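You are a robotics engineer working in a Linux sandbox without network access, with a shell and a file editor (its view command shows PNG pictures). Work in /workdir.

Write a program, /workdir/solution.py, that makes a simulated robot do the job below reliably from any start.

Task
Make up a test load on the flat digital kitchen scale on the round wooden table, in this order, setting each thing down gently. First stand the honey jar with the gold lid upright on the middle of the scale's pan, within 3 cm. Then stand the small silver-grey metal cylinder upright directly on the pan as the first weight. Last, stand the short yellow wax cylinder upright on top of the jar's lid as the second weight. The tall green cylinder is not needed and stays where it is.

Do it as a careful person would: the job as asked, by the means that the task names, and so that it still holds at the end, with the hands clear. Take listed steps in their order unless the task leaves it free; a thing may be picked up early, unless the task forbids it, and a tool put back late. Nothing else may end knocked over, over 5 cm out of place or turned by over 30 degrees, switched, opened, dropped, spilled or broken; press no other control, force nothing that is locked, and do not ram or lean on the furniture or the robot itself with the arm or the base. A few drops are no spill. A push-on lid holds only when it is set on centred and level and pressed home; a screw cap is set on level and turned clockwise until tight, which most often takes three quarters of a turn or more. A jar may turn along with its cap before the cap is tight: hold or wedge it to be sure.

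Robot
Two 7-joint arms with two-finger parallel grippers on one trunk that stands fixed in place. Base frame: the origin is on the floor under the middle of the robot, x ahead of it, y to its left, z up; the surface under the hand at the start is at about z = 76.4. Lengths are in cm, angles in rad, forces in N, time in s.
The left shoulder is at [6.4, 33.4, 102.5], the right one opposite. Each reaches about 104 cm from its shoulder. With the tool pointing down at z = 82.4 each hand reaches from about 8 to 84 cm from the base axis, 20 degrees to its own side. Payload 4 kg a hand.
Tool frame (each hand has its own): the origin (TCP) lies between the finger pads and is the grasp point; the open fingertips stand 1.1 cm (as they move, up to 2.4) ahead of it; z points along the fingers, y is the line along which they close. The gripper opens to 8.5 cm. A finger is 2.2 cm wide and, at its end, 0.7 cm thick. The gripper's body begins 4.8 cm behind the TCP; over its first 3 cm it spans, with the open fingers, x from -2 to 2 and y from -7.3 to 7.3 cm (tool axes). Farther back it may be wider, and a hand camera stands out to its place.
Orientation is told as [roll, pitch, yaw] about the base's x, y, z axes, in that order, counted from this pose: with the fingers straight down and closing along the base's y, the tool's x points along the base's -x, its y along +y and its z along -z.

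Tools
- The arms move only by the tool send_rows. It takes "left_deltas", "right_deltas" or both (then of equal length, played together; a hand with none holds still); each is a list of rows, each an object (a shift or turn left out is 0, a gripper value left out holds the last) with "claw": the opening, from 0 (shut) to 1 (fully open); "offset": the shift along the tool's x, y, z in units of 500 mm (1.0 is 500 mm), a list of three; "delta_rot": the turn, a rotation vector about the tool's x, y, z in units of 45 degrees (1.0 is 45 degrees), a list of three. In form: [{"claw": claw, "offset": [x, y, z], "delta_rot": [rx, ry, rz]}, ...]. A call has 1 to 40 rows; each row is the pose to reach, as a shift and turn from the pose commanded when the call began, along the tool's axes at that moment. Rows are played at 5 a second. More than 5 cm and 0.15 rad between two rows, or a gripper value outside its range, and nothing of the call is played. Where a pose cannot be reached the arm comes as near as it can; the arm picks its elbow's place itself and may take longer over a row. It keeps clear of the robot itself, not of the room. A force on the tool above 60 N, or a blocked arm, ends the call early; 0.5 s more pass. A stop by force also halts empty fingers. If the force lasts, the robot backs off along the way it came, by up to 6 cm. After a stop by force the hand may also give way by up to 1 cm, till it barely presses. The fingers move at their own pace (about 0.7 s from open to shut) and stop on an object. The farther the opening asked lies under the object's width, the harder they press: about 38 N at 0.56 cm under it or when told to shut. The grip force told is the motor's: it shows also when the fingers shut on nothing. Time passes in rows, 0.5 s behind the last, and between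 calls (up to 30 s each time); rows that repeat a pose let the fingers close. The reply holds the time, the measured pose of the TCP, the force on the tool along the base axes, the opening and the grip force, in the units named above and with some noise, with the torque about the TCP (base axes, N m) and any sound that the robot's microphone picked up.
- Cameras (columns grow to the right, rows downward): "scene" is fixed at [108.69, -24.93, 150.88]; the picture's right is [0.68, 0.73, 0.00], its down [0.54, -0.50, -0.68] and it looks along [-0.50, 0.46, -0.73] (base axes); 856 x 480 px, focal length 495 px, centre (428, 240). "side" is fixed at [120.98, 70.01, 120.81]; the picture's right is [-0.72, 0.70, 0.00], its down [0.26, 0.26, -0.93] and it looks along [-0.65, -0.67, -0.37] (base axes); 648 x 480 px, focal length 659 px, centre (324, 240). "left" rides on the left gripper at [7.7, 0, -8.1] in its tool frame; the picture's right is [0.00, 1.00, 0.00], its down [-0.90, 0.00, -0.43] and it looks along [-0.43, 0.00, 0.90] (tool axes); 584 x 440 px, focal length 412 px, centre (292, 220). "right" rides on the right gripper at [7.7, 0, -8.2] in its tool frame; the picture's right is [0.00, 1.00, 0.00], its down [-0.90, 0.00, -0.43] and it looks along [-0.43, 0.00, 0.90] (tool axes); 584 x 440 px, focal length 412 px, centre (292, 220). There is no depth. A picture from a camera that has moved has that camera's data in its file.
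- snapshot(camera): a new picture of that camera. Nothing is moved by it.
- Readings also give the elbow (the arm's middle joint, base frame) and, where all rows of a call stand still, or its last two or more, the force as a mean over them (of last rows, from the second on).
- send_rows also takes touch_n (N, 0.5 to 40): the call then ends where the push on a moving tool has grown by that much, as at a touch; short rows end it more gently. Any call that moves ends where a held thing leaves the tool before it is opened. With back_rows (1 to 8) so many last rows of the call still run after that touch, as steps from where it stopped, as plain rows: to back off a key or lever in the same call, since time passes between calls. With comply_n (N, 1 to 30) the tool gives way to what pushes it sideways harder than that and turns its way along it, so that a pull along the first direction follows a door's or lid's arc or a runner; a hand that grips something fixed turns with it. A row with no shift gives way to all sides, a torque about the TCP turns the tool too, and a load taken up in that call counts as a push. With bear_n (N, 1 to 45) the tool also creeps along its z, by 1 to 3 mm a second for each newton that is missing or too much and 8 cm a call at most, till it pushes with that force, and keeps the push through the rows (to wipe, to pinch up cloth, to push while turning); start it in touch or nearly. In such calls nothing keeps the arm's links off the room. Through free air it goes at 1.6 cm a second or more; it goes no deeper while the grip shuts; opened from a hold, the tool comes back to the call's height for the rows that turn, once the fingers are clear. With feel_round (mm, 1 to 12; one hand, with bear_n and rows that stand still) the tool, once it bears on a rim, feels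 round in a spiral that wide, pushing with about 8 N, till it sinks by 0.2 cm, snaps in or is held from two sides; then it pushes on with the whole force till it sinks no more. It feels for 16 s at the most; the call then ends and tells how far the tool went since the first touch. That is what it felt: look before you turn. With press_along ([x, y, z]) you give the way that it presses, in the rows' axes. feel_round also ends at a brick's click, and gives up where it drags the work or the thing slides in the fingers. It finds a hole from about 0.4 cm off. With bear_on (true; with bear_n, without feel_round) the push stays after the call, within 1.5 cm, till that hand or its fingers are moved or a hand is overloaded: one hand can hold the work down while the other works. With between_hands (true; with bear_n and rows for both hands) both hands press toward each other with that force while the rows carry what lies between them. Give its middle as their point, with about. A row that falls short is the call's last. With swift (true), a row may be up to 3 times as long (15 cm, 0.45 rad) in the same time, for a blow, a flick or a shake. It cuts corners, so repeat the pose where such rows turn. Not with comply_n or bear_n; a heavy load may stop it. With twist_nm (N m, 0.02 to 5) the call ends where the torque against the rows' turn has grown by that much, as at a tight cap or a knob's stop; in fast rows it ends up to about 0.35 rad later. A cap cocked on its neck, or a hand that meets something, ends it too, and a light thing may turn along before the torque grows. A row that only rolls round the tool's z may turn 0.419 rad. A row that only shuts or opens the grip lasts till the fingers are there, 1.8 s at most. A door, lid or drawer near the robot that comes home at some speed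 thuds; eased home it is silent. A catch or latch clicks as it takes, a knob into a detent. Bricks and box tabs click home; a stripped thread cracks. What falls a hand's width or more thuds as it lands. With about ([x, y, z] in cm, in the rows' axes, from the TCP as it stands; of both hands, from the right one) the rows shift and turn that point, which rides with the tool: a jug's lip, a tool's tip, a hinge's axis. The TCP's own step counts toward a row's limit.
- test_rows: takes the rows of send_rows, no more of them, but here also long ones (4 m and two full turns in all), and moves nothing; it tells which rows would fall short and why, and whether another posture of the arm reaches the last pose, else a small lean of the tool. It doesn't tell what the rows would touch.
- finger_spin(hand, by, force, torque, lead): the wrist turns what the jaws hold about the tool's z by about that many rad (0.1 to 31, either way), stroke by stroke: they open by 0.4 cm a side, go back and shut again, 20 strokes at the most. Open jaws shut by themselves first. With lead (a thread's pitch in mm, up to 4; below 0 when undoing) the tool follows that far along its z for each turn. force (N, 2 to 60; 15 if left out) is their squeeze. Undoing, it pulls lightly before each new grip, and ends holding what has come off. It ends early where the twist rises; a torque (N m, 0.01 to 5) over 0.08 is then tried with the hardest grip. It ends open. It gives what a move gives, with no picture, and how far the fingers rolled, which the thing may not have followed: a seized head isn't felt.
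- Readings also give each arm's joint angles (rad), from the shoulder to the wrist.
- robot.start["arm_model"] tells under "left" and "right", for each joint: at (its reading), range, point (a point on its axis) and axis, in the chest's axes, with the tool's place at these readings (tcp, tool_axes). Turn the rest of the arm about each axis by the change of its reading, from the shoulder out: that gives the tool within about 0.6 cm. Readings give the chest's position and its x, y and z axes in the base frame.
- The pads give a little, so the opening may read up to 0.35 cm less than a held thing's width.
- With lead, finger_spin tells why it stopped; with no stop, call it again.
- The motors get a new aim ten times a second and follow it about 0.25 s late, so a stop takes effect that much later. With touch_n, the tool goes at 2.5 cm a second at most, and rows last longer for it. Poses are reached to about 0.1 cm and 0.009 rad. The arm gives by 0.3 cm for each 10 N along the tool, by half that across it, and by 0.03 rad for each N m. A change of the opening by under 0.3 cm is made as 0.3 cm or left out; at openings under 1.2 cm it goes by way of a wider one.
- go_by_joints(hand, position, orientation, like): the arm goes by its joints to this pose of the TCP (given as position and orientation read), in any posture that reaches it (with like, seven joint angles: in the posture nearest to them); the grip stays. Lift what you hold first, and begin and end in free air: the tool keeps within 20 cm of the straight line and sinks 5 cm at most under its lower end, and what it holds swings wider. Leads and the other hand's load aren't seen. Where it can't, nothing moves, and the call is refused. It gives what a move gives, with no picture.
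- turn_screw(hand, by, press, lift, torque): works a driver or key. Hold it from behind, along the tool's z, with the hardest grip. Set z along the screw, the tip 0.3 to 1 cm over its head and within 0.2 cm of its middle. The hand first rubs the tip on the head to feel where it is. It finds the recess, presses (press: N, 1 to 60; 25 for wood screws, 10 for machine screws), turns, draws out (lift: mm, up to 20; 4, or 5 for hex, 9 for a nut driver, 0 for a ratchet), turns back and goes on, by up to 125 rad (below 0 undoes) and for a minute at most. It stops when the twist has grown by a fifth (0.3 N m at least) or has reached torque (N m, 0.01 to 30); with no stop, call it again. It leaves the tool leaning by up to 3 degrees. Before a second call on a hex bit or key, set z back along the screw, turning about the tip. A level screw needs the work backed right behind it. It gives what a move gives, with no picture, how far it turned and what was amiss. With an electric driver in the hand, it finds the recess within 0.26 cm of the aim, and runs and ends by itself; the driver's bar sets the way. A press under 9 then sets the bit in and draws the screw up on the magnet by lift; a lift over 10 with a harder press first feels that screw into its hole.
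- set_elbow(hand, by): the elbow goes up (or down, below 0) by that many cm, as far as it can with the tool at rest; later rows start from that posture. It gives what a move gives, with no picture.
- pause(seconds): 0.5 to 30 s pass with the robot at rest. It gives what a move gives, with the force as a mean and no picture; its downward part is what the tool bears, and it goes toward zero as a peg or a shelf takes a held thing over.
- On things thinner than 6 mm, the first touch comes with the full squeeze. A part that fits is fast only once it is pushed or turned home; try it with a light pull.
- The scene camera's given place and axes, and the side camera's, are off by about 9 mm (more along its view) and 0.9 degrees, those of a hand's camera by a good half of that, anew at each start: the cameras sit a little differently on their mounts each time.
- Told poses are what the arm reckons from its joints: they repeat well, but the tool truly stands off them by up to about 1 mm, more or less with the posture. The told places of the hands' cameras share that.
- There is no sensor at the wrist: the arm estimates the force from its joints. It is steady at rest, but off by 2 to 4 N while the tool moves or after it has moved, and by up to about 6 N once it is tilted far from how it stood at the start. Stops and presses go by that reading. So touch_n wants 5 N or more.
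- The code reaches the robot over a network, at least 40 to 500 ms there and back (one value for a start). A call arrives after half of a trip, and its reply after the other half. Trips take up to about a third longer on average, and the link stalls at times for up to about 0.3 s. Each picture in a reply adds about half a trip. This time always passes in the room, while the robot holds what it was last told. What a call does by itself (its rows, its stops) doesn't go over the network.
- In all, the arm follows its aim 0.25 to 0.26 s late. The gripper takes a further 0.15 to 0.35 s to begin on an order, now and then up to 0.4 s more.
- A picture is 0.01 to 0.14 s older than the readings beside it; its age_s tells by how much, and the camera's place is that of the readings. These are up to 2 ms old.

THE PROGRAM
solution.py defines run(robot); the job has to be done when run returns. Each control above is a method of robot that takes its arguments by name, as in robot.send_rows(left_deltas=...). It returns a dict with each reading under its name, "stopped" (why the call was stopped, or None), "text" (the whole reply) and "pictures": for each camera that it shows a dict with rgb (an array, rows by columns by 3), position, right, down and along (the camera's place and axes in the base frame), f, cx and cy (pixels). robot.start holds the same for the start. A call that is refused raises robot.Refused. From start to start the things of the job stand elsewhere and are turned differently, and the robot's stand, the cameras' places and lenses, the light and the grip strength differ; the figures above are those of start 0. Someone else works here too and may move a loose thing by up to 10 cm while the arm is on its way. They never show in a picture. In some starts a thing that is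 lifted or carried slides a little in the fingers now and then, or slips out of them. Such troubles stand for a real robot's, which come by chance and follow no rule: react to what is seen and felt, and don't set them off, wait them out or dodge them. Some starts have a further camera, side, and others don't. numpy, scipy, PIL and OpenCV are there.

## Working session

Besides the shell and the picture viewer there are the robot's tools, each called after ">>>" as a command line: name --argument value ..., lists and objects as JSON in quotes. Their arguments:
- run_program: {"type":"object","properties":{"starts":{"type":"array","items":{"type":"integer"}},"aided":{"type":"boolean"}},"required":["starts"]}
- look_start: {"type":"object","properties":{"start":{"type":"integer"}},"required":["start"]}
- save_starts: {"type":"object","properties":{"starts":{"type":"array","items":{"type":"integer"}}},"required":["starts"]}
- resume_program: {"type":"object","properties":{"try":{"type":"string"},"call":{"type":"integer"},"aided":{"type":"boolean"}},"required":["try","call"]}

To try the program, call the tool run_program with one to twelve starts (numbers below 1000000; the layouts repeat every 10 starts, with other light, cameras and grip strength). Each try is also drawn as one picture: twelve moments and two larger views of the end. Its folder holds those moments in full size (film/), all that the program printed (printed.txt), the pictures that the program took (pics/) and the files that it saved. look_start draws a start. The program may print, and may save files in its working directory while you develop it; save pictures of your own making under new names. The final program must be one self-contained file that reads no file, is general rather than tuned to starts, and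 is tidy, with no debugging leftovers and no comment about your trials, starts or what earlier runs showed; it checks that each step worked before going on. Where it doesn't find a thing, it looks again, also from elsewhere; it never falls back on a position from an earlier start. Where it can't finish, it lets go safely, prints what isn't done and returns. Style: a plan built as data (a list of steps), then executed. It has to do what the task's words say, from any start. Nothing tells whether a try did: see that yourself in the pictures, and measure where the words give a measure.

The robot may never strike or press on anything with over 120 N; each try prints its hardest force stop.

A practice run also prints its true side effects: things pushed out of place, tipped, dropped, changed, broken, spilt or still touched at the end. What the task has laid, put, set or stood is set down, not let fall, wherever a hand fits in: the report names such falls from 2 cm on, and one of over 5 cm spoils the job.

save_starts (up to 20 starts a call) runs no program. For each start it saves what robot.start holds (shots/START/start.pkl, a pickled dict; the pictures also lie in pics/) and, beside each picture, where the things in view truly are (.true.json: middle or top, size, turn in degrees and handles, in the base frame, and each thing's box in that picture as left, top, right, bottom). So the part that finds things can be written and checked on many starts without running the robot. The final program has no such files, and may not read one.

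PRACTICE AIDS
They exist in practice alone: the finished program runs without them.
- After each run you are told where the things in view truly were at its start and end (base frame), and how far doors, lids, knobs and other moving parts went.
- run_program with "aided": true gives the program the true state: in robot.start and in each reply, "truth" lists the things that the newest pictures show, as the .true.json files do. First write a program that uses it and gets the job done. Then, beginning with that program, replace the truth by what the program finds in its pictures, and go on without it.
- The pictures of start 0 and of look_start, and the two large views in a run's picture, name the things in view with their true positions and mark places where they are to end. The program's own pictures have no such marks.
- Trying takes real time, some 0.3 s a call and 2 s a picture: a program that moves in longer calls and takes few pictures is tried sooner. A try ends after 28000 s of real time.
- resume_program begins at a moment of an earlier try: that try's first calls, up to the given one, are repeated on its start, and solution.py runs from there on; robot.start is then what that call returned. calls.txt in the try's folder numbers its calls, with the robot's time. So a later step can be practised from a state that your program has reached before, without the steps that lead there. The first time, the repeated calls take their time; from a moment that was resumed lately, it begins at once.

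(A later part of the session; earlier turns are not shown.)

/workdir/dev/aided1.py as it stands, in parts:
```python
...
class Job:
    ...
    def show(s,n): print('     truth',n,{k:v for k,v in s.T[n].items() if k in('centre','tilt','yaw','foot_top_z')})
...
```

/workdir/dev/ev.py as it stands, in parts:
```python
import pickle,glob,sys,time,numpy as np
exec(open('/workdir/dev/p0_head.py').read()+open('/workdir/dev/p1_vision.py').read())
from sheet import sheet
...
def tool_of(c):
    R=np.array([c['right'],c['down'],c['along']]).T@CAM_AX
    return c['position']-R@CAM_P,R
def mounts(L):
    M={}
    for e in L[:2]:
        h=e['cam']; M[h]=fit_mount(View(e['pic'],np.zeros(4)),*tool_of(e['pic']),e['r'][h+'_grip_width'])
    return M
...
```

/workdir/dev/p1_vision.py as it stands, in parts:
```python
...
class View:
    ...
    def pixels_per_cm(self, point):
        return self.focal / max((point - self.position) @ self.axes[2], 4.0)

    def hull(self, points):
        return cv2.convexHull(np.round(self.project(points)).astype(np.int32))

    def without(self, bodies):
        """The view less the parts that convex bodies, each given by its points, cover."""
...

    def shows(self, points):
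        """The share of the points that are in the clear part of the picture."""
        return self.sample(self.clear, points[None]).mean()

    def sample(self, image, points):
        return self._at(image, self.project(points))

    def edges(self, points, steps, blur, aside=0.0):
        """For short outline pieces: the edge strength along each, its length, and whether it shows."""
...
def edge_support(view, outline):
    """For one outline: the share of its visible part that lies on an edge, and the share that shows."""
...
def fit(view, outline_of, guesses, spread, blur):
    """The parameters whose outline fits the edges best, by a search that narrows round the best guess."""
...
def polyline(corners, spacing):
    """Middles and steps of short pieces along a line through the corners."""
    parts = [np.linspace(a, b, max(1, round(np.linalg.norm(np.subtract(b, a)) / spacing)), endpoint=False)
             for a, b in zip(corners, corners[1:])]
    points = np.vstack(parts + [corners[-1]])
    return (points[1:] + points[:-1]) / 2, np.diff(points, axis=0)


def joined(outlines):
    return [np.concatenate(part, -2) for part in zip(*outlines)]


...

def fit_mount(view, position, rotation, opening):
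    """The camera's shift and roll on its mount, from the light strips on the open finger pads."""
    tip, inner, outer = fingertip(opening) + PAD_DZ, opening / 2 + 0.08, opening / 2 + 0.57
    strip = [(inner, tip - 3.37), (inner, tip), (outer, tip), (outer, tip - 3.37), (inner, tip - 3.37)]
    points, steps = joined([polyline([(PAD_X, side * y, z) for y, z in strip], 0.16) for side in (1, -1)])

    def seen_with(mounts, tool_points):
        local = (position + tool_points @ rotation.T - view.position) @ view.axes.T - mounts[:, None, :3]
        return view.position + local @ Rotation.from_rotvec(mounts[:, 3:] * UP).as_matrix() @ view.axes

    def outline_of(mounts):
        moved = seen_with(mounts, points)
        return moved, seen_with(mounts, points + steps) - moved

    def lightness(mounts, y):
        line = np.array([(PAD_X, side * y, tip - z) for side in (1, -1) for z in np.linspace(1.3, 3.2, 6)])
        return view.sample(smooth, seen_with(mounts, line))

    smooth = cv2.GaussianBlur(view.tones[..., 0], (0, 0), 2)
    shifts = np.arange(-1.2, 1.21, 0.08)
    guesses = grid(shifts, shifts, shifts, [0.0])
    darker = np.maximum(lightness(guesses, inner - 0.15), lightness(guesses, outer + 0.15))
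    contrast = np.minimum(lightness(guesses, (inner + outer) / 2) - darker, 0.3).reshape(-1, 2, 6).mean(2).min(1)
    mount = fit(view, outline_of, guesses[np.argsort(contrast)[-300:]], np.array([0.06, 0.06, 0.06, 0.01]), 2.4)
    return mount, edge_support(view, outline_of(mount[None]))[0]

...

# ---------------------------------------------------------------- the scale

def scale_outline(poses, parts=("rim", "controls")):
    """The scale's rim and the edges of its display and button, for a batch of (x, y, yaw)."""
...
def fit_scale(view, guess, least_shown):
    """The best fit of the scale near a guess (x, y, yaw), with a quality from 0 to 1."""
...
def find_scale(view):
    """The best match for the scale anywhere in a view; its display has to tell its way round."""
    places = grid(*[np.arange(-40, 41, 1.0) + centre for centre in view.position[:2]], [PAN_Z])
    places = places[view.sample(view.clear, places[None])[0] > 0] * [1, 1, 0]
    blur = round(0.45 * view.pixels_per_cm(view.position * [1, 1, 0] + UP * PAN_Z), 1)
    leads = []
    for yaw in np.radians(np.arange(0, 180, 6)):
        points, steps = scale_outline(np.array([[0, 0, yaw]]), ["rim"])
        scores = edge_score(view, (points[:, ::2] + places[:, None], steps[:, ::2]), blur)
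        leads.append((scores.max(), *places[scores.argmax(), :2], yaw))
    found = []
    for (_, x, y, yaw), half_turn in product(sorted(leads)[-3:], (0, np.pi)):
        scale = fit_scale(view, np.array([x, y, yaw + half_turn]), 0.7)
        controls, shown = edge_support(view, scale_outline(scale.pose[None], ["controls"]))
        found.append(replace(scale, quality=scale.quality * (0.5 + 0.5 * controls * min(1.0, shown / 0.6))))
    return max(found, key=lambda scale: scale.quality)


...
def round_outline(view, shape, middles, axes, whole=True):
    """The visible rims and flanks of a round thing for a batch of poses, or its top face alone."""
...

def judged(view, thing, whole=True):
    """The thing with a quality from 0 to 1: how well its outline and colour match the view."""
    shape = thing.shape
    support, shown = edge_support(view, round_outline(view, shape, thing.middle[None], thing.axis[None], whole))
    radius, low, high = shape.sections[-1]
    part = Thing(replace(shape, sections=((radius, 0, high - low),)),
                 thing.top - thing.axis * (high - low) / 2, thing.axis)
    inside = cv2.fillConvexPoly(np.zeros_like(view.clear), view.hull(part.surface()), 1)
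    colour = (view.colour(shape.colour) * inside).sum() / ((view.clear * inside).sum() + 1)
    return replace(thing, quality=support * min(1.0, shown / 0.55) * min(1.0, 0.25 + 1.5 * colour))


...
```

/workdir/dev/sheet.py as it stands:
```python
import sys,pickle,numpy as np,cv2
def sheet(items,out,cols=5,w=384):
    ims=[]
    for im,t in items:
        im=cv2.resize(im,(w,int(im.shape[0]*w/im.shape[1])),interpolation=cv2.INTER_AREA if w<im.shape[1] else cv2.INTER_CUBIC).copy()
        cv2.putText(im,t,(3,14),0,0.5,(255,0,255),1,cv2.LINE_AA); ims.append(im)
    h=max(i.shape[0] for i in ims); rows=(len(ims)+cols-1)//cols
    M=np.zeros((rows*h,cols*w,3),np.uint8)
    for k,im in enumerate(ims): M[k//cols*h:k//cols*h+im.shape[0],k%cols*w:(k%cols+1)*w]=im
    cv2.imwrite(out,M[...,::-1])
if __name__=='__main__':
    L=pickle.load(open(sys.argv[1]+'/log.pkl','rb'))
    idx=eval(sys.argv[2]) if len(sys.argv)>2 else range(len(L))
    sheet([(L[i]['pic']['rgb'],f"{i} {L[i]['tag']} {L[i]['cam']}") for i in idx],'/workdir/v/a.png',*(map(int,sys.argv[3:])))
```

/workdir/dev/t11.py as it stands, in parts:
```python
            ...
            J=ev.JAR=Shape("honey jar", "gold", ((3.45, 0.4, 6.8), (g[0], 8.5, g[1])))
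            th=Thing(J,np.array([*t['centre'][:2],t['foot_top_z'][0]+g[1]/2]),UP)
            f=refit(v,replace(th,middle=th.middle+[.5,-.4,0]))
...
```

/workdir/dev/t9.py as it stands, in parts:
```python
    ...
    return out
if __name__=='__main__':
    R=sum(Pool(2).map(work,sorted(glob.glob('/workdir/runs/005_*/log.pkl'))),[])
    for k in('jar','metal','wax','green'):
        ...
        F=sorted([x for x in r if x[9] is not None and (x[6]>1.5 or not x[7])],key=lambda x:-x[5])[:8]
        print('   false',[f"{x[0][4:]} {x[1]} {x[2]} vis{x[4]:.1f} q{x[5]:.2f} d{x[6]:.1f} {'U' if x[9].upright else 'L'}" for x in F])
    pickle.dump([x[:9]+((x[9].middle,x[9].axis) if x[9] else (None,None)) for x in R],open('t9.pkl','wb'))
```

View /workdir/v/a.png

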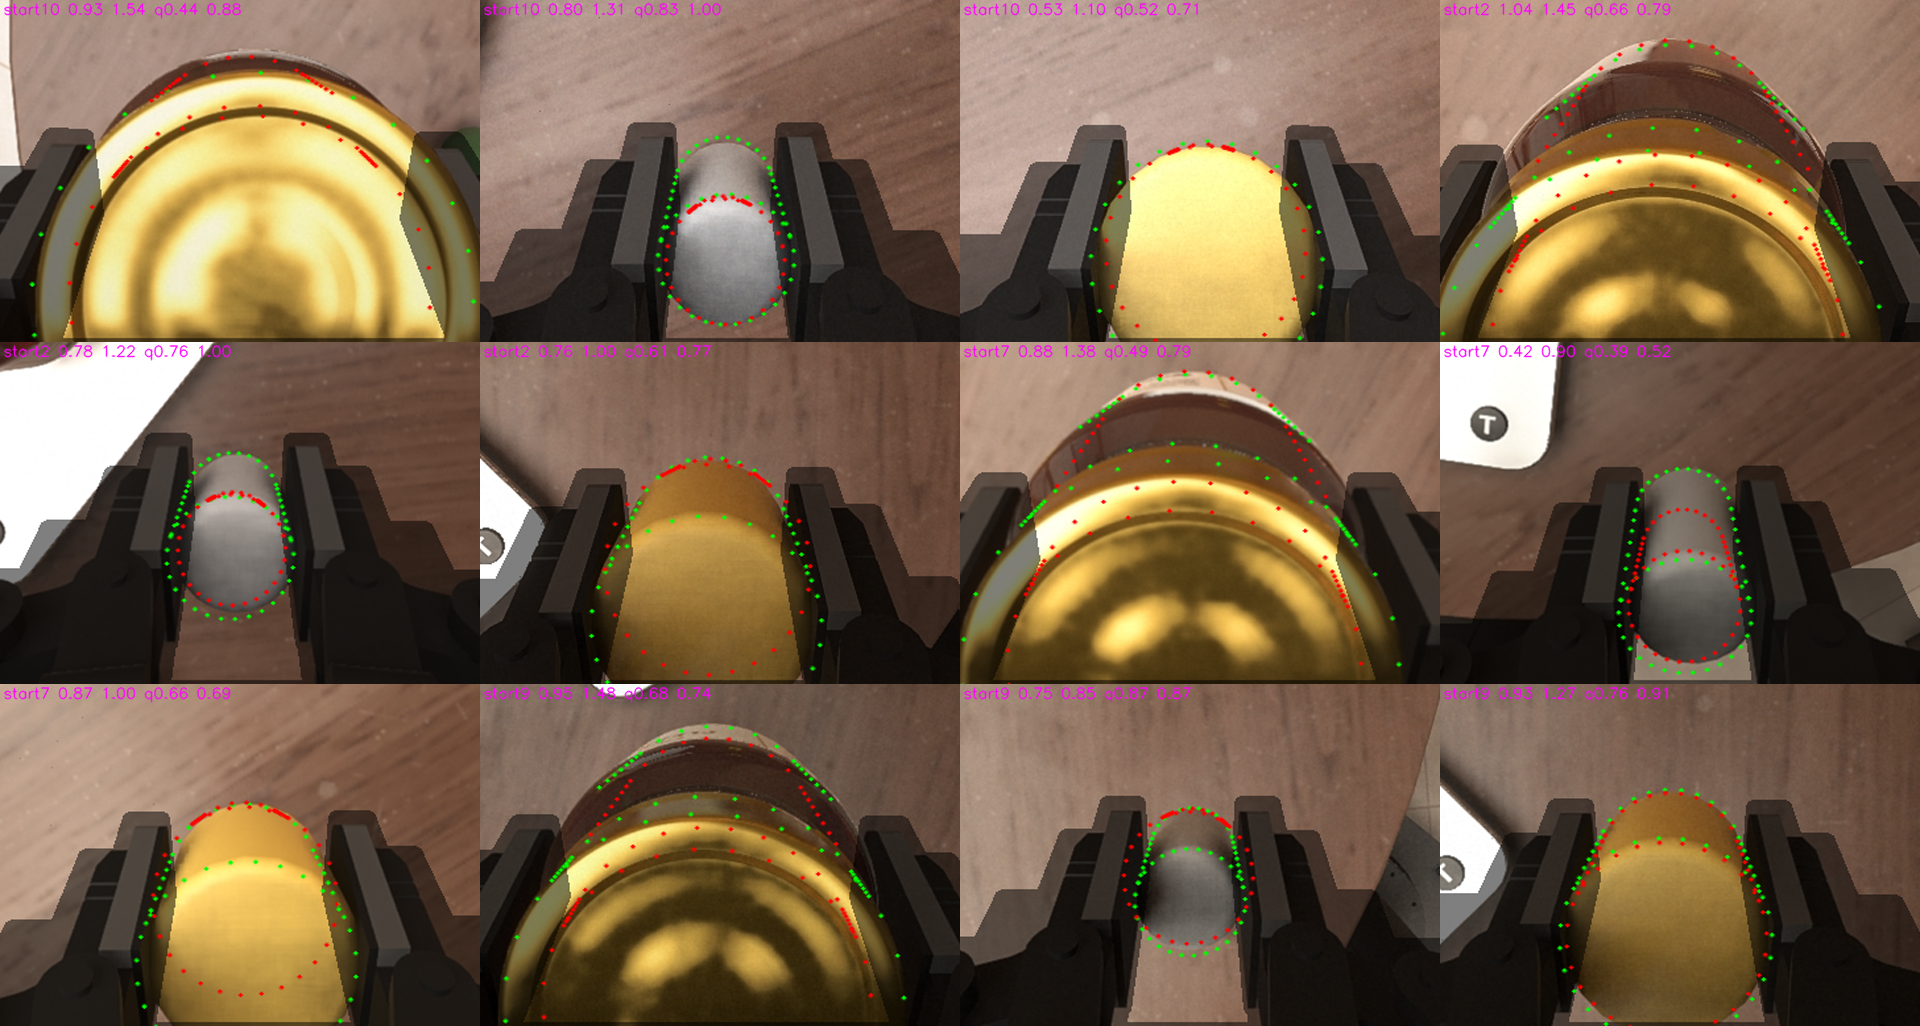

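```bash
cd /workdir/dev; cat > p0_head.py <<'E'
"""Make up a test load on the kitchen scale: honey jar, metal weight, wax weight.

The hand cameras are calibrated on the finger pads, then the known outlines of the things
are fitted to the edges in their pictures. Each step of PLAN is a pick and place that is
watched on the way, ends with a set-down by touch, and is checked before the next begins.
Lengths are in cm, angles in rad, and places in the base frame unless said otherwise.
"""
from copy import copy
from dataclasses import dataclass, replace
from functools import cached_property, lru_cache
from itertools import product
from typing import Callable

import cv2
import numpy as np
from scipy.spatial.transform import Rotation

UP = np.array([0.0, 0.0, 1.0])
TABLE_Z, TABLE_RADIUS = 76.4, 50.0
PAN_Z = TABLE_Z + 1.8
TRAVEL_Z = TABLE_Z + 22.0
FULL_OPENING = 8.5


class Trouble(Exception):
    """Something went wrong that another try may mend."""


@dataclass(frozen=True)
class Shape:
    """A round thing: its colour, its stacked sections as (radius, from, to) along its axis,
    and how far the fingertips stay from its foot when they grip it."""
    name: str
    colour: str
    sections: tuple
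    free_foot: float = 0.8

    @property
    def radius(self):
        return max(section[0] for section in self.sections)

    @property
    def height(self):
        return self.sections[-1][2]


JAR = Shape("honey jar", "gold", ((3.45, 0.4, 6.8), (2.9, 8.5, 9.7)), free_foot=4.6)
METAL = Shape("metal cylinder", "grey", ((1.2, 0.0, 4.0),))
WAX = Shape("wax cylinder", "yellow", ((1.9, 0.0, 4.5),))
GREEN = Shape("green cylinder", "green", ((1.8, 0.0, 8.0),))
SHAPES = (JAR, METAL, WAX, GREEN)


# ---------------------------------------------------------------- geometry

def unit(vectors):
    return vectors / np.maximum(np.linalg.norm(vectors, axis=-1, keepdims=True), 1e-9)


def heading(angle):
    """Level unit vectors for angles counted from the base's x."""
    return np.stack([np.cos(angle), np.sin(angle), np.zeros_like(angle)], -1)


def bearing(vector):
    return np.arctan2(vector[1], vector[0])


def wrap(angle):
    return (angle + np.pi) % (2 * np.pi) - np.pi


def level_distance(a, b):
    return np.linalg.norm((a - b)[..., :2], axis=-1)


def at_height(points, height):
    return points * [1, 1, 0] + UP * height


def grid(*axes):
    return np.stack(np.meshgrid(*axes, indexing="ij"), -1).reshape(-1, len(axes))


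def box_distance(excess):
    """Signed distance from how far points exceed a body's half sizes along each of its axes."""
    return np.linalg.norm(np.maximum(excess, 0), axis=-1) + np.minimum(excess.max(-1), 0)


@dataclass(frozen=True, eq=False)
class Thing:
    """Where a round thing is: its middle, its axis from foot to top, and how well it was seen."""
    shape: Shape
    middle: np.ndarray
    axis: np.ndarray
    quality: float = 1.0

    @property
    def upright(self):
        return self.axis[2] > 0.9

    @property
    def foot(self):
        return self.middle - self.axis * self.shape.height / 2

    @property
    def top(self):
        return self.middle + self.axis * self.shape.height / 2

    @property
    def spot(self):
        """The point under its middle on the surface that it rests on."""
        return self.middle - UP * (self.shape.height / 2 if self.upright else self.shape.radius)

    def surface(self, sections=None):
        """Points in rings round the thing, or round some of its sections."""
        across = unit(np.cross(self.axis, [0.6, 0.64, 0.48]))
        angles = np.arange(16)[:, None] * np.pi / 8
        ring = np.cos(angles) * across + np.sin(angles) * np.cross(self.axis, across)
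        return np.vstack([self.foot + height * self.axis + radius * ring
                          for radius, low, high in sections or self.shape.sections
                          for height in np.linspace(low, high, 4)])

    def coloured_surface(self):
        return self.surface(self.shape.sections[-1:])

    def distance(self, points):
        """Signed distance of points from the cylinder that encloses the thing."""
        along = (points - self.middle) @ self.axis
        radial = np.linalg.norm(points - self.middle - along[..., None] * self.axis, axis=-1)
        return box_distance(np.stack([radial - self.shape.radius, np.abs(along) - self.shape.height / 2], -1))


@dataclass(frozen=True, eq=False)
class Scale:
    """Where the scale is: the middle of its top and the way from its display to its pan."""
    middle: np.ndarray
    yaw: float
    quality: float = 1.0

    LENGTH, WIDTH, CORNER = 22.0, 17.0, 1.8
    PAN_OFFSET = 1.8
    DISPLAY, DISPLAY_SIZE = (-8.6, 0.0), (2.5, 6.0)
    BUTTON, BUTTON_RADIUS = (-8.6, -5.5), 0.9

    @property
    def pose(self):
        return np.array([*self.middle[:2], self.yaw])

    @cached_property
    def axes(self):
        return np.array([heading(self.yaw), heading(self.yaw + np.pi / 2), UP])

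    @property
    def pan(self):
        return self.middle + self.PAN_OFFSET * self.axes[0]

    def controls(self):
        """The corners of the strip that holds the display and the button."""
        return self.middle + grid((-10.0, -7.2), (-6.6, 3.2), [0.0]) @ self.axes

    def surface(self, inset=0.0):
        """The corners of its top."""
        halves = np.array([self.LENGTH, self.WIDTH]) / 2 - inset
        return self.middle + grid(*np.outer(halves, [-1, 1]), [0.0]) @ self.axes

    def distance(self, points):
        local = (points - self.middle) @ self.axes.T
        return box_distance(np.abs(local + UP) - [self.LENGTH / 2, self.WIDTH / 2, 1.0])


@dataclass(frozen=True, eq=False)
class Pose:
    """A pose of the tool: the fingers close level and lean by the tilt toward the azimuth,
    which is also the camera's side."""
    position: np.ndarray
    azimuth: float
    tilt: float

    @classmethod
    def of(cls, numbers):
        return cls(numbers[:3], *numbers[3:])

    @property
    def numbers(self):
        return np.array([*self.position, self.azimuth, self.tilt])

    @cached_property
    def rotation(self):
        ahead, cos, sin = heading(self.azimuth), np.cos(self.tilt), np.sin(self.tilt)
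        return np.stack([cos * ahead + sin * UP, heading(self.azimuth - np.pi / 2), sin * ahead - cos * UP], 1)

    def points(self, tool_points):
        return self.position + tool_points @ self.rotation.T

    def shifted(self, shift):
        return Pose(self.position + shift, self.azimuth, self.tilt)

    def backed(self, distance):
        return self.shifted(-distance * self.rotation[:, 2])

    def no_lower_than(self, height):
        return self.shifted(UP * max(0.0, height - self.position[2]))


# ---------------------------------------------------------------- the hand, in the tool frame

CAMERA_PLACE, CAMERA_PITCH = np.array([7.72, 0.0, -8.2]), 0.445
HAND_BOXES = [((-2.0, 2.0), (-7.3, 7.3), (-9.0, -4.8)),         # gripper body
              ((-4.7, 4.7), (-4.7, 4.7), (-33.0, -8.0)),        # wrist
              ((-6.6, -4.0), (-2.5, 2.5), (-12.8, -7.5)),       # connector
              ((4.0, 10.5), (-2.3, 2.3), (-12.3, -7.2)),        # camera
              ((4.0, 9.8), (-4.9, 4.9), (-16.3, -12.7))]        # camera housing


def fingertip(opening):
    """How far the fingertips stand ahead of the TCP, from the gripper's linkage."""
    return np.sqrt(5.75 ** 2 - (opening / 2 - 0.55) ** 2) - 3.3


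def finger_boxes(opening):
    """The fingers and their links as boxes (x, y and z ranges)."""
    half, tip = opening / 2, fingertip(opening)
    boxes = [((-1.1, 1.1), (half, half + 0.8), (tip - 3.8, tip)),
             ((-0.8, 0.8), (half, half + 1.6), (tip - 3.8, tip - 0.9)),
             ((-1.5, 1.5), (half + 0.1, half + 2.0), (tip - 5.2, tip - 3.6)),
             ((-0.8, 0.8), (half + 1.0, half + 3.6), (tip - 6.0, tip - 4.0))]
    return boxes + [(x, (-y[1], -y[0]), z) for x, y, z in boxes]


def opening_for(width):
    return min(FULL_OPENING, width + 2.0)


@lru_cache(maxsize=None)
def hand_points(width):
    """Points on the hand with its fingers at a thing's width and opened round it."""
    def shell(box, spacing):
        points = grid(*[np.linspace(low, high, 2 + int((high - low) / spacing)) for low, high in box])
        return points[((points == points.min(0)) | (points == points.max(0))).any(1)]

    fingers = finger_boxes(width)[::4] + finger_boxes(opening_for(width))
    return np.vstack([shell(box, 1.2) for box in fingers] + [shell(box, 2.4) for box in HAND_BOXES])
E
python3 - <<'E'
s=open('p1_vision.py').read()
s=s.replace('''    def shows(self, points):''','''    def within(self, body):
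        """The part of the view that a convex body covers."""
        view = self.without([body])
        view.clear = self.clear - view.clear
        return view

    def shows(self, points):''')
# mount
a=s.index('def fit_mount'); b=s.index('# ---------------------------------------------------------------- the scale')
s=s[:a]+'''def fit_mount(view, opening):
    """The camera's shift and roll on its mount, from the light strips on the sides of the finger pads,
    and how much of the strips' outlines lies on edges."""
    side, tip, inner, outer = 1.26, fingertip(opening) - 0.6, opening / 2 + 0.08, opening / 2 + 0.57
    strip = [(inner, tip - 3.37), (inner, tip), (outer, tip), (outer, tip - 3.37), (inner, tip - 3.37)]
    points, steps = joined([polyline([(side, sign * y, z) for y, z in strip], 0.16) for sign in (1, -1)])
    cos, sin = np.cos(CAMERA_PITCH), np.sin(CAMERA_PITCH)
    camera_axes = np.array([[0, 1, 0], [-cos, 0, -sin], [-sin, 0, cos]])
    smooth = cv2.GaussianBlur(view.tones[..., 0], (0, 0), 2)

    def seen_with(mounts, tool_points):
        local = (tool_points - CAMERA_PLACE) @ camera_axes.T - mounts[:, None, :3]
        return view.position + local @ Rotation.from_rotvec(mounts[:, 3:] * UP).as_matrix() @ view.axes

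    def outline_of(mounts):
        moved = seen_with(mounts, points)
        return moved, seen_with(mounts, points + steps) - moved

    def lightness(mounts, y):
        line = np.array([(side, sign * y, tip - z) for sign in (1, -1) for z in np.linspace(1.3, 3.2, 6)])
        return view.sample(smooth, seen_with(mounts, line))

    shifts = np.arange(-1.2, 1.21, 0.08)
    guesses = grid(shifts, shifts, shifts, [0.0])
    beside = np.maximum(lightness(guesses, inner - 0.15), lightness(guesses, outer + 0.15))
    contrast = np.minimum(lightness(guesses, (inner + outer) / 2) - beside, 0.3).reshape(-1, 2, 6).mean(2).min(1)
    mount = fit(view, outline_of, guesses[np.argsort(contrast)[-300:]], np.array([0.06, 0.06, 0.06, 0.01]), 2.4)
    return mount, edge_support(view, outline_of(mount[None]))[0]


# ---------------------------------------------------------------- the table and the scale

def find_table(view):
    """The middle of the round table top, or None."""
    angles = np.arange(160) * np.pi / 80

    def outline_of(middles):
        points = np.c_[middles, np.full(len(middles), TABLE_Z)][:, None] + TABLE_RADIUS * heading(angles)
        return points, heading(angles + np.pi / 2) * TABLE_RADIUS * angles[1]

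    middle = fit(view, outline_of, grid(np.arange(50.0, 115.0), np.arange(-45.0, 46.0)), np.array([0.7, 0.7]), 4.8)
    support, shown = edge_support(view, outline_of(middle[None]))
    return np.array([*middle, TABLE_Z]) if support > 0.8 and shown > 0.1 else None


'''+s[b:].split('\n',2)[2]
s=s.replace('''    """The best match for the scale anywhere in a view; its display has to tell its way round."""''','''    """The scale anywhere in a view, or None; its display has to show, as it tells the way round."""''')
s=s.replace('''    places = places[view.sample(view.clear, places[None])[0] > 0] * [1, 1, 0]
    blur = round(0.45 * view.pixels_per_cm(view.position * [1, 1, 0] + UP * PAN_Z), 1)''','''    places = at_height(places[view.sample(view.clear, places[None])[0] > 0], 0)
    blur = round(0.45 * view.pixels_per_cm(at_height(view.position, PAN_Z)), 1)''')
s=s.replace('''    return max(found, key=lambda scale: scale.quality)
''','''    return max((scale for scale in found if scale.quality > 0.65), key=lambda scale: scale.quality, default=None)
''')
a=s.index('def judged')
s=s[:a]+'''def judged(view, thing, whole):
    """The thing with a quality from 0 to 1: how well its outline and colour match the view."""
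    support, shown = edge_support(view, round_outline(view, thing.shape, thing.middle[None], thing.axis[None], whole))
    inside = cv2.fillConvexPoly(np.zeros_like(view.clear), view.hull(thing.coloured_surface()), 1)
    colour = (view.colour(thing.shape.colour) * inside).sum() / ((view.clear * inside).sum() + 1)
    return replace(thing, quality=support * min(1.0, shown / 0.55) * min(1.0, 0.25 + 1.5 * colour))


def fit_resting(view, shape, spot, upright, reach):
    """The best fit of a thing that stands or lies with its coloured part within reach of a spot."""
    def pose_of(params):
        middles = np.c_[params[:, :2], np.full(len(params), spot[2])]
        if upright:
            return middles + UP * shape.height / 2, np.tile(UP, (len(params), 1))
        axes = heading(params[:, 2])
        return middles + UP * shape.radius - axes * shape.sections[-1][1] / 2, axes

    whole = shape is not JAR or not upright     # the glass under the lid has no dependable edges
    step = min(shape.radius / 5, 0.4)
    offsets = np.arange(-round(reach / step), round(reach / step) + 1) * step
    ranges = [spot[0] + offsets, spot[1] + offsets]
    if not upright:
        ranges.append(np.radians(np.arange(0, 360 if shape is JAR else 180, 12)))
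    blur = 0.6 * np.clip(round(step * view.pixels_per_cm(spot + UP * shape.radius)), 2, 16)
    best = fit(view, lambda params: round_outline(view, shape, *pose_of(params), whole), grid(*ranges),
               np.array([step / 2, step / 2, 0.1])[:len(ranges)], blur)
    middles, axes = pose_of(best[None])
    return judged(view, Thing(shape, middles[0], axes[0]), whole)


def refit(view, thing):
    """The best fit of a thing near where it is believed to be."""
    shape = thing.shape
    spot = thing.spot + at_height(thing.axis, 0) * shape.sections[-1][1] / 2
    seen = fit_resting(view, shape, spot, thing.upright, 1.0)
    return replace(seen, axis=-seen.axis) if shape is not JAR and seen.axis @ thing.axis < 0 else seen


def colour_spots(view, shape, height):
    """Places at a height where the picture has a patch of the thing's colour and size, best first."""
    cell, size = 0.25, 401
    offsets = (np.arange(size) - size // 2) * cell
    places = (at_height(view.position, height) + grid(offsets, offsets, [0.0])).reshape(size, size, 3)
    radius = shape.sections[-1][0] / cell
    clear, colour = (view.sample(image, places) for image in (view.clear, view.colour(shape.colour)))

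    def mean(image, width):
        return cv2.GaussianBlur(image * clear, (0, 0), width) / (cv2.GaussianBlur(clear, (0, 0), width) + 1e-3)

    strength = mean(colour, 0.6 * radius) * clear
    if shape.colour == "grey":
        light, red, green = np.moveaxis(view.sample(view.tones, places), -1, 0)
        duller, lighter = (mean(x, 0.5 * radius) - mean(x, 1.5 * radius) for x in (-red - green, light))
        strength = strength * (np.maximum(duller, 0) + 0.4 * np.abs(lighter)) * 5
    peaks = (strength == cv2.dilate(strength, np.ones((2 * round(radius) + 1,) * 2))) & (strength > 0.06)
    return places[peaks][np.argsort(-strength[peaks])]


def resting_matches(view, region, shape, level):
    """Fits of a thing, standing and lying on a level, at the likeliest spots in a region of the view."""
    for upright in (True, False):
        rise = (shape.sections[-1][1] + 2 * shape.height) / 3 if upright else shape.radius
        for spot in colour_spots(region, shape, level + rise)[:6 if shape.colour == "grey" else 3]:
            yield fit_resting(view, shape, at_height(spot, level), upright, min(shape.radius, 2.0))


class Scene:
    """What is believed to be where."""

    def __init__(self):
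        self.table = None
        self.scale = None
        self.things = {}
        self.missing = dict.fromkeys(SHAPES)    # each with the place where it was last, if any

    def bodies(self, but):
        return [thing for shape, thing in self.things.items() if shape is not but] + [self.scale]

    def forget(self, shape, place):
        self.things.pop(shape, None)
        self.missing[shape] = place

    def in_front_of(self, thing, view):
        """The surfaces of the other things that may hide a thing."""
        return [other.surface() for other in self.things.values()
                if np.linalg.norm(other.top - view.position) < np.linalg.norm(thing.top - view.position)]

    def review(self, view, wanted=None):
        """Refit all that shows in a view, forget what is plainly gone, and return the shapes seen.
        The wanted one has to show."""
        seen = set()
        for shape, thing in list(self.things.items()):
            part = view.without(self.in_front_of(thing, view))
            shown = part.shows(thing.coloured_surface())
            if shown > 0.55 or shape is wanted:
                match = refit(part, thing)
                if match.quality > (0.5 if shape is wanted else 0.7):
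                    self.things[shape] = match
                    seen.add(shape)
                elif shape is wanted or (match.quality < 0.35 and shown > 0.85):
                    self.forget(shape, thing.spot)
        return seen

    def review_scale(self, view):
        """Refit the scale if enough of it shows, and forget it if it is plainly gone."""
        view = view.without([thing.surface() for thing in self.things.values()])
        shown = edge_support(view, scale_outline(self.scale.pose[None]))[1]
        if shown > 0.3:
            match = fit_scale(view, self.scale.pose, 0.3)
            if match.quality < 0.65:
                self.scale = None
            elif shown > 0.5:
                self.scale = match

    def search(self, view, shape):
        """The best match for a thing on the table, on the scale or on the jar's lid, or None."""
        hidden = [thing.surface() for thing in self.things.values()]
        controls = edge_support(view.without(hidden), scale_outline(self.scale.pose[None], ["controls"]))
        if shape.colour == "grey" and (controls[0] > 0.6 or controls[1] < 0.9):
            hidden.append(self.scale.controls())
        part = view.without(hidden)
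        table = part.within(self.table + UP * 3 + TABLE_RADIUS * heading(np.arange(60) * np.pi / 30))
        regions = {TABLE_Z: table.without([self.scale.surface()]) if shape.colour == "grey" else part,
                   PAN_Z: part.within(self.scale.surface(inset=0.7))}
        found = [thing for level, region in regions.items() for thing in resting_matches(part, region, shape, level)
                 if (self.scale.distance(at_height(thing.middle, PAN_Z)) < 0.01) == (level == PAN_Z)
                 and level_distance(thing.middle, self.table) < TABLE_RADIUS - 1.5
                 and part.shows(thing.surface()) > 0.7]
        jar = self.things.get(JAR)
        if jar and jar.upright and view.shows(jar.coloured_surface()) > 0.9:
            found += [replace(thing, quality=thing.quality - 0.1) for upright in (True, False)
                      for thing in [fit_resting(view, shape, jar.top, upright, 2.0)]]
        return max((thing for thing in found if thing.quality > 0.7),
                   key=lambda thing: thing.quality + 0.05 * thing.upright, default=None)
'''
open('p1_vision.py','w').write(s)
s=open('ev.py').read()
s=s.replace("*tool_of(e['pic']),e['r'][h+'_grip_width'])","e['r'][h+'_grip_width'])")
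open('ev.py','w').write(s)
E
cat > t12.py <<'E'
from ev import *
from multiprocessing import Pool
KEY={JAR:'jar',METAL:'metal',WAX:'wax',GREEN:'green'}
def true_thing(sh,t):
    return Thing(sh,np.array([*t['centre'][:2],t['foot_top_z'][0]+sh.height/2]),UP)
def work(f):
    cv2.setNumThreads(1)
    n=f.split('/')[-2]; L=pickle.load(open(f,'rb')); M=mounts(L); out=[]
    S=Scene(); V=[view(L[i],M) for i in (0,1,4,5)]
    tb=[find_table(v) for v in V]; print(n,[None if t is None else t[:2].round(1).tolist() for t in tb],[round(float(m[1]),2) for m in M.values()])
    S.table=[t for t in tb if t is not None][0]; S.scale=find_scale(V[0]) or find_scale(V[1])
    for i,e in enumerate(L):
        if e['cam'] not in M: continue
        v=view(e,M); T={sh:true_thing(sh,e['known'].get(k) or L[-1]['known'].get(k)) for sh,k in KEY.items() if e['known'].get(k) or L[-1]['known'].get(k)}
        if e['tag'].split()[0] not in('survey','over','hover','up','lost'): continue
        for sh,k in KEY.items():
            if sh not in T: continue
            S.things={s2:t for s2,t in T.items() if s2 is not sh and (SHAPES.index(s2)<SHAPES.index(sh) or e['tag']!='survey') and not (sh is JAR and t.foot[2]>85)}
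            vis=v.shows(T[sh].surface())
            t0=time.time(); th=S.search(v,sh); dt=time.time()-t0
            t=e['known'].get(k) or L[-1]['known'].get(k)
            out.append((n,i,e['tag'],k,vis,th.quality if th else 0,np.linalg.norm(th.middle-np.array(t['centre'])) if th else 99,(th.upright==(t['tilt']<20)) if th else 0,dt,th))
    return out
if __name__=='__main__':
    R=sum(Pool(2).map(work,sorted(glob.glob('/workdir/runs/005_*/log.pkl'))),[])
    for k in('jar','metal','wax','green'):
        r=[x for x in R if x[3]==k]; vis=[x for x in r if x[4]>.9]; hit=[x for x in vis if x[6]<1.5 and x[7]]
        print(k,'visible',len(vis),'hit',len(hit),'q',np.percentile([x[5] for x in hit],[0,5,25,50]).round(2),'err',np.percentile([x[6] for x in hit],[50,95,100]).round(2),'t',np.mean([x[8] for x in r]).round(2))
        print('   missed',[f"{x[0][4:]} {x[1]} {x[2]} q{x[5]:.2f} d{x[6]:.1f}" for x in vis if x not in hit][:12])
        F=sorted([x for x in r if x[9] is not None and (x[6]>1.5 or not x[7])],key=lambda x:-x[5])[:8]
        print('   false',[f"{x[0][4:]} {x[1]} {x[2]} vis{x[4]:.1f} q{x[5]:.2f} d{x[6]:.1f} {'U' if x[9].upright else 'L'}" for x in F])
    pickle.dump([x[:9]+((x[9].middle,x[9].axis) if x[9] else (None,None)) for x in R],open('t9.pkl','wb'))
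E
time python3 t12.py
```

```text
005_start1 [[79.6, -5.1], [79.9, -5.0], [79.5, -5.2], [80.0, -4.8]] [0.9, 0.92]
005_start10 [[83.9, -0.7], [85.0, -0.5], [83.6, -0.5], [85.1, -0.4]] [0.96, 0.94]
005_start2 [[79.6, 4.8], [79.7, 5.0], [79.4, 4.8], [79.8, 5.1]] [0.95, 0.86]
005_start3 [[74.1, -0.7], [74.2, 0.3], [73.8, -0.6], [74.1, 0.3]] [0.97, 0.86]
005_start6 [[78.9, -0.7], [79.2, -0.3], [78.3, -0.3], [78.8, -0.3]] [0.99, 0.94]
005_start7 [[79.9, -4.9], [80.0, -5.4], [79.7, -4.9], [79.7, -5.2]] [0.96, 0.9]
005_start11 [[79.9, -5.1], [79.8, -5.3], [80.0, -5.3], [80.0, -5.1]] [0.84, 0.91]
005_start12 [[80.2, 5.1], [79.5, 4.8], [80.5, 5.1], [79.7, 4.9]] [0.96, 0.9]
005_start4 [[79.6, -0.1], [79.3, -0.3], [79.4, -0.2], [79.1, -0.5]] [0.96, 0.87]
005_start5 [[85.0, -0.1], [85.1, -0.1], [85.0, -0.3], [85.2, -0.0]] [0.91, 0.89]
005_start8 [[79.6, 4.6], [80.1, 4.6], [79.3, 4.5], [80.2, 4.7]] [0.94, 0.86]
005_start9 [[79.2, -0.4], [79.5, -0.4], [78.6, -0.2], [79.0, -0.3]] [0.93, 0.88]
jar visible 71 hit 71 q [0.75 0.8  0.88 1.  ] err [0.2  0.53 0.79] t 0.47
   missed []
   false []
metal visible 65 hit 64 q [0.71 0.81 0.98 1.  ] err [0.18 0.49 0.71] t 0.9
   missed ['start4 27 up metal q0.00 d99.0']
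   false ['start12 5 survey vis0.0 q0.78 d11.7 L', 'start5 4 survey vis0.0 q0.77 d20.1 L']
wax visible 62 hit 59 q [0.72 0.8  1.   1.  ] err [0.22 0.48 0.52] t 0.21
   missed ['start10 38 up wax q0.00 d99.0', 'start7 38 up wax q0.00 d99.0', 'start9 38 up wax q0.71 d0.6']
   false ['start1 27 up metal vis0.0 q0.90 d20.8 U', 'start6 27 up metal vis0.0 q0.90 d19.1 U', 'start4 7 hover jar vis0.0 q0.90 d43.4 U', 'start9 7 hover jar vis0.0 q0.83 d24.3 U', 'start6 7 hover jar vis0.2 q0.83 d22.2 U', 'start4 27 up metal vis0.0 q0.82 d24.7 U', 'start8 7 hover jar vis0.0 q0.81 d61.8 U', 'start7 7 hover jar vis0.0 q0.81 d41.8 U']
green visible 39 hit 39 q [1. 1. 1. 1.] err [0.23 0.41 0.53] t 0.16
   missed []
   false []
real	2m27.236s
user	4m42.648s
sys	0m8.380s
```

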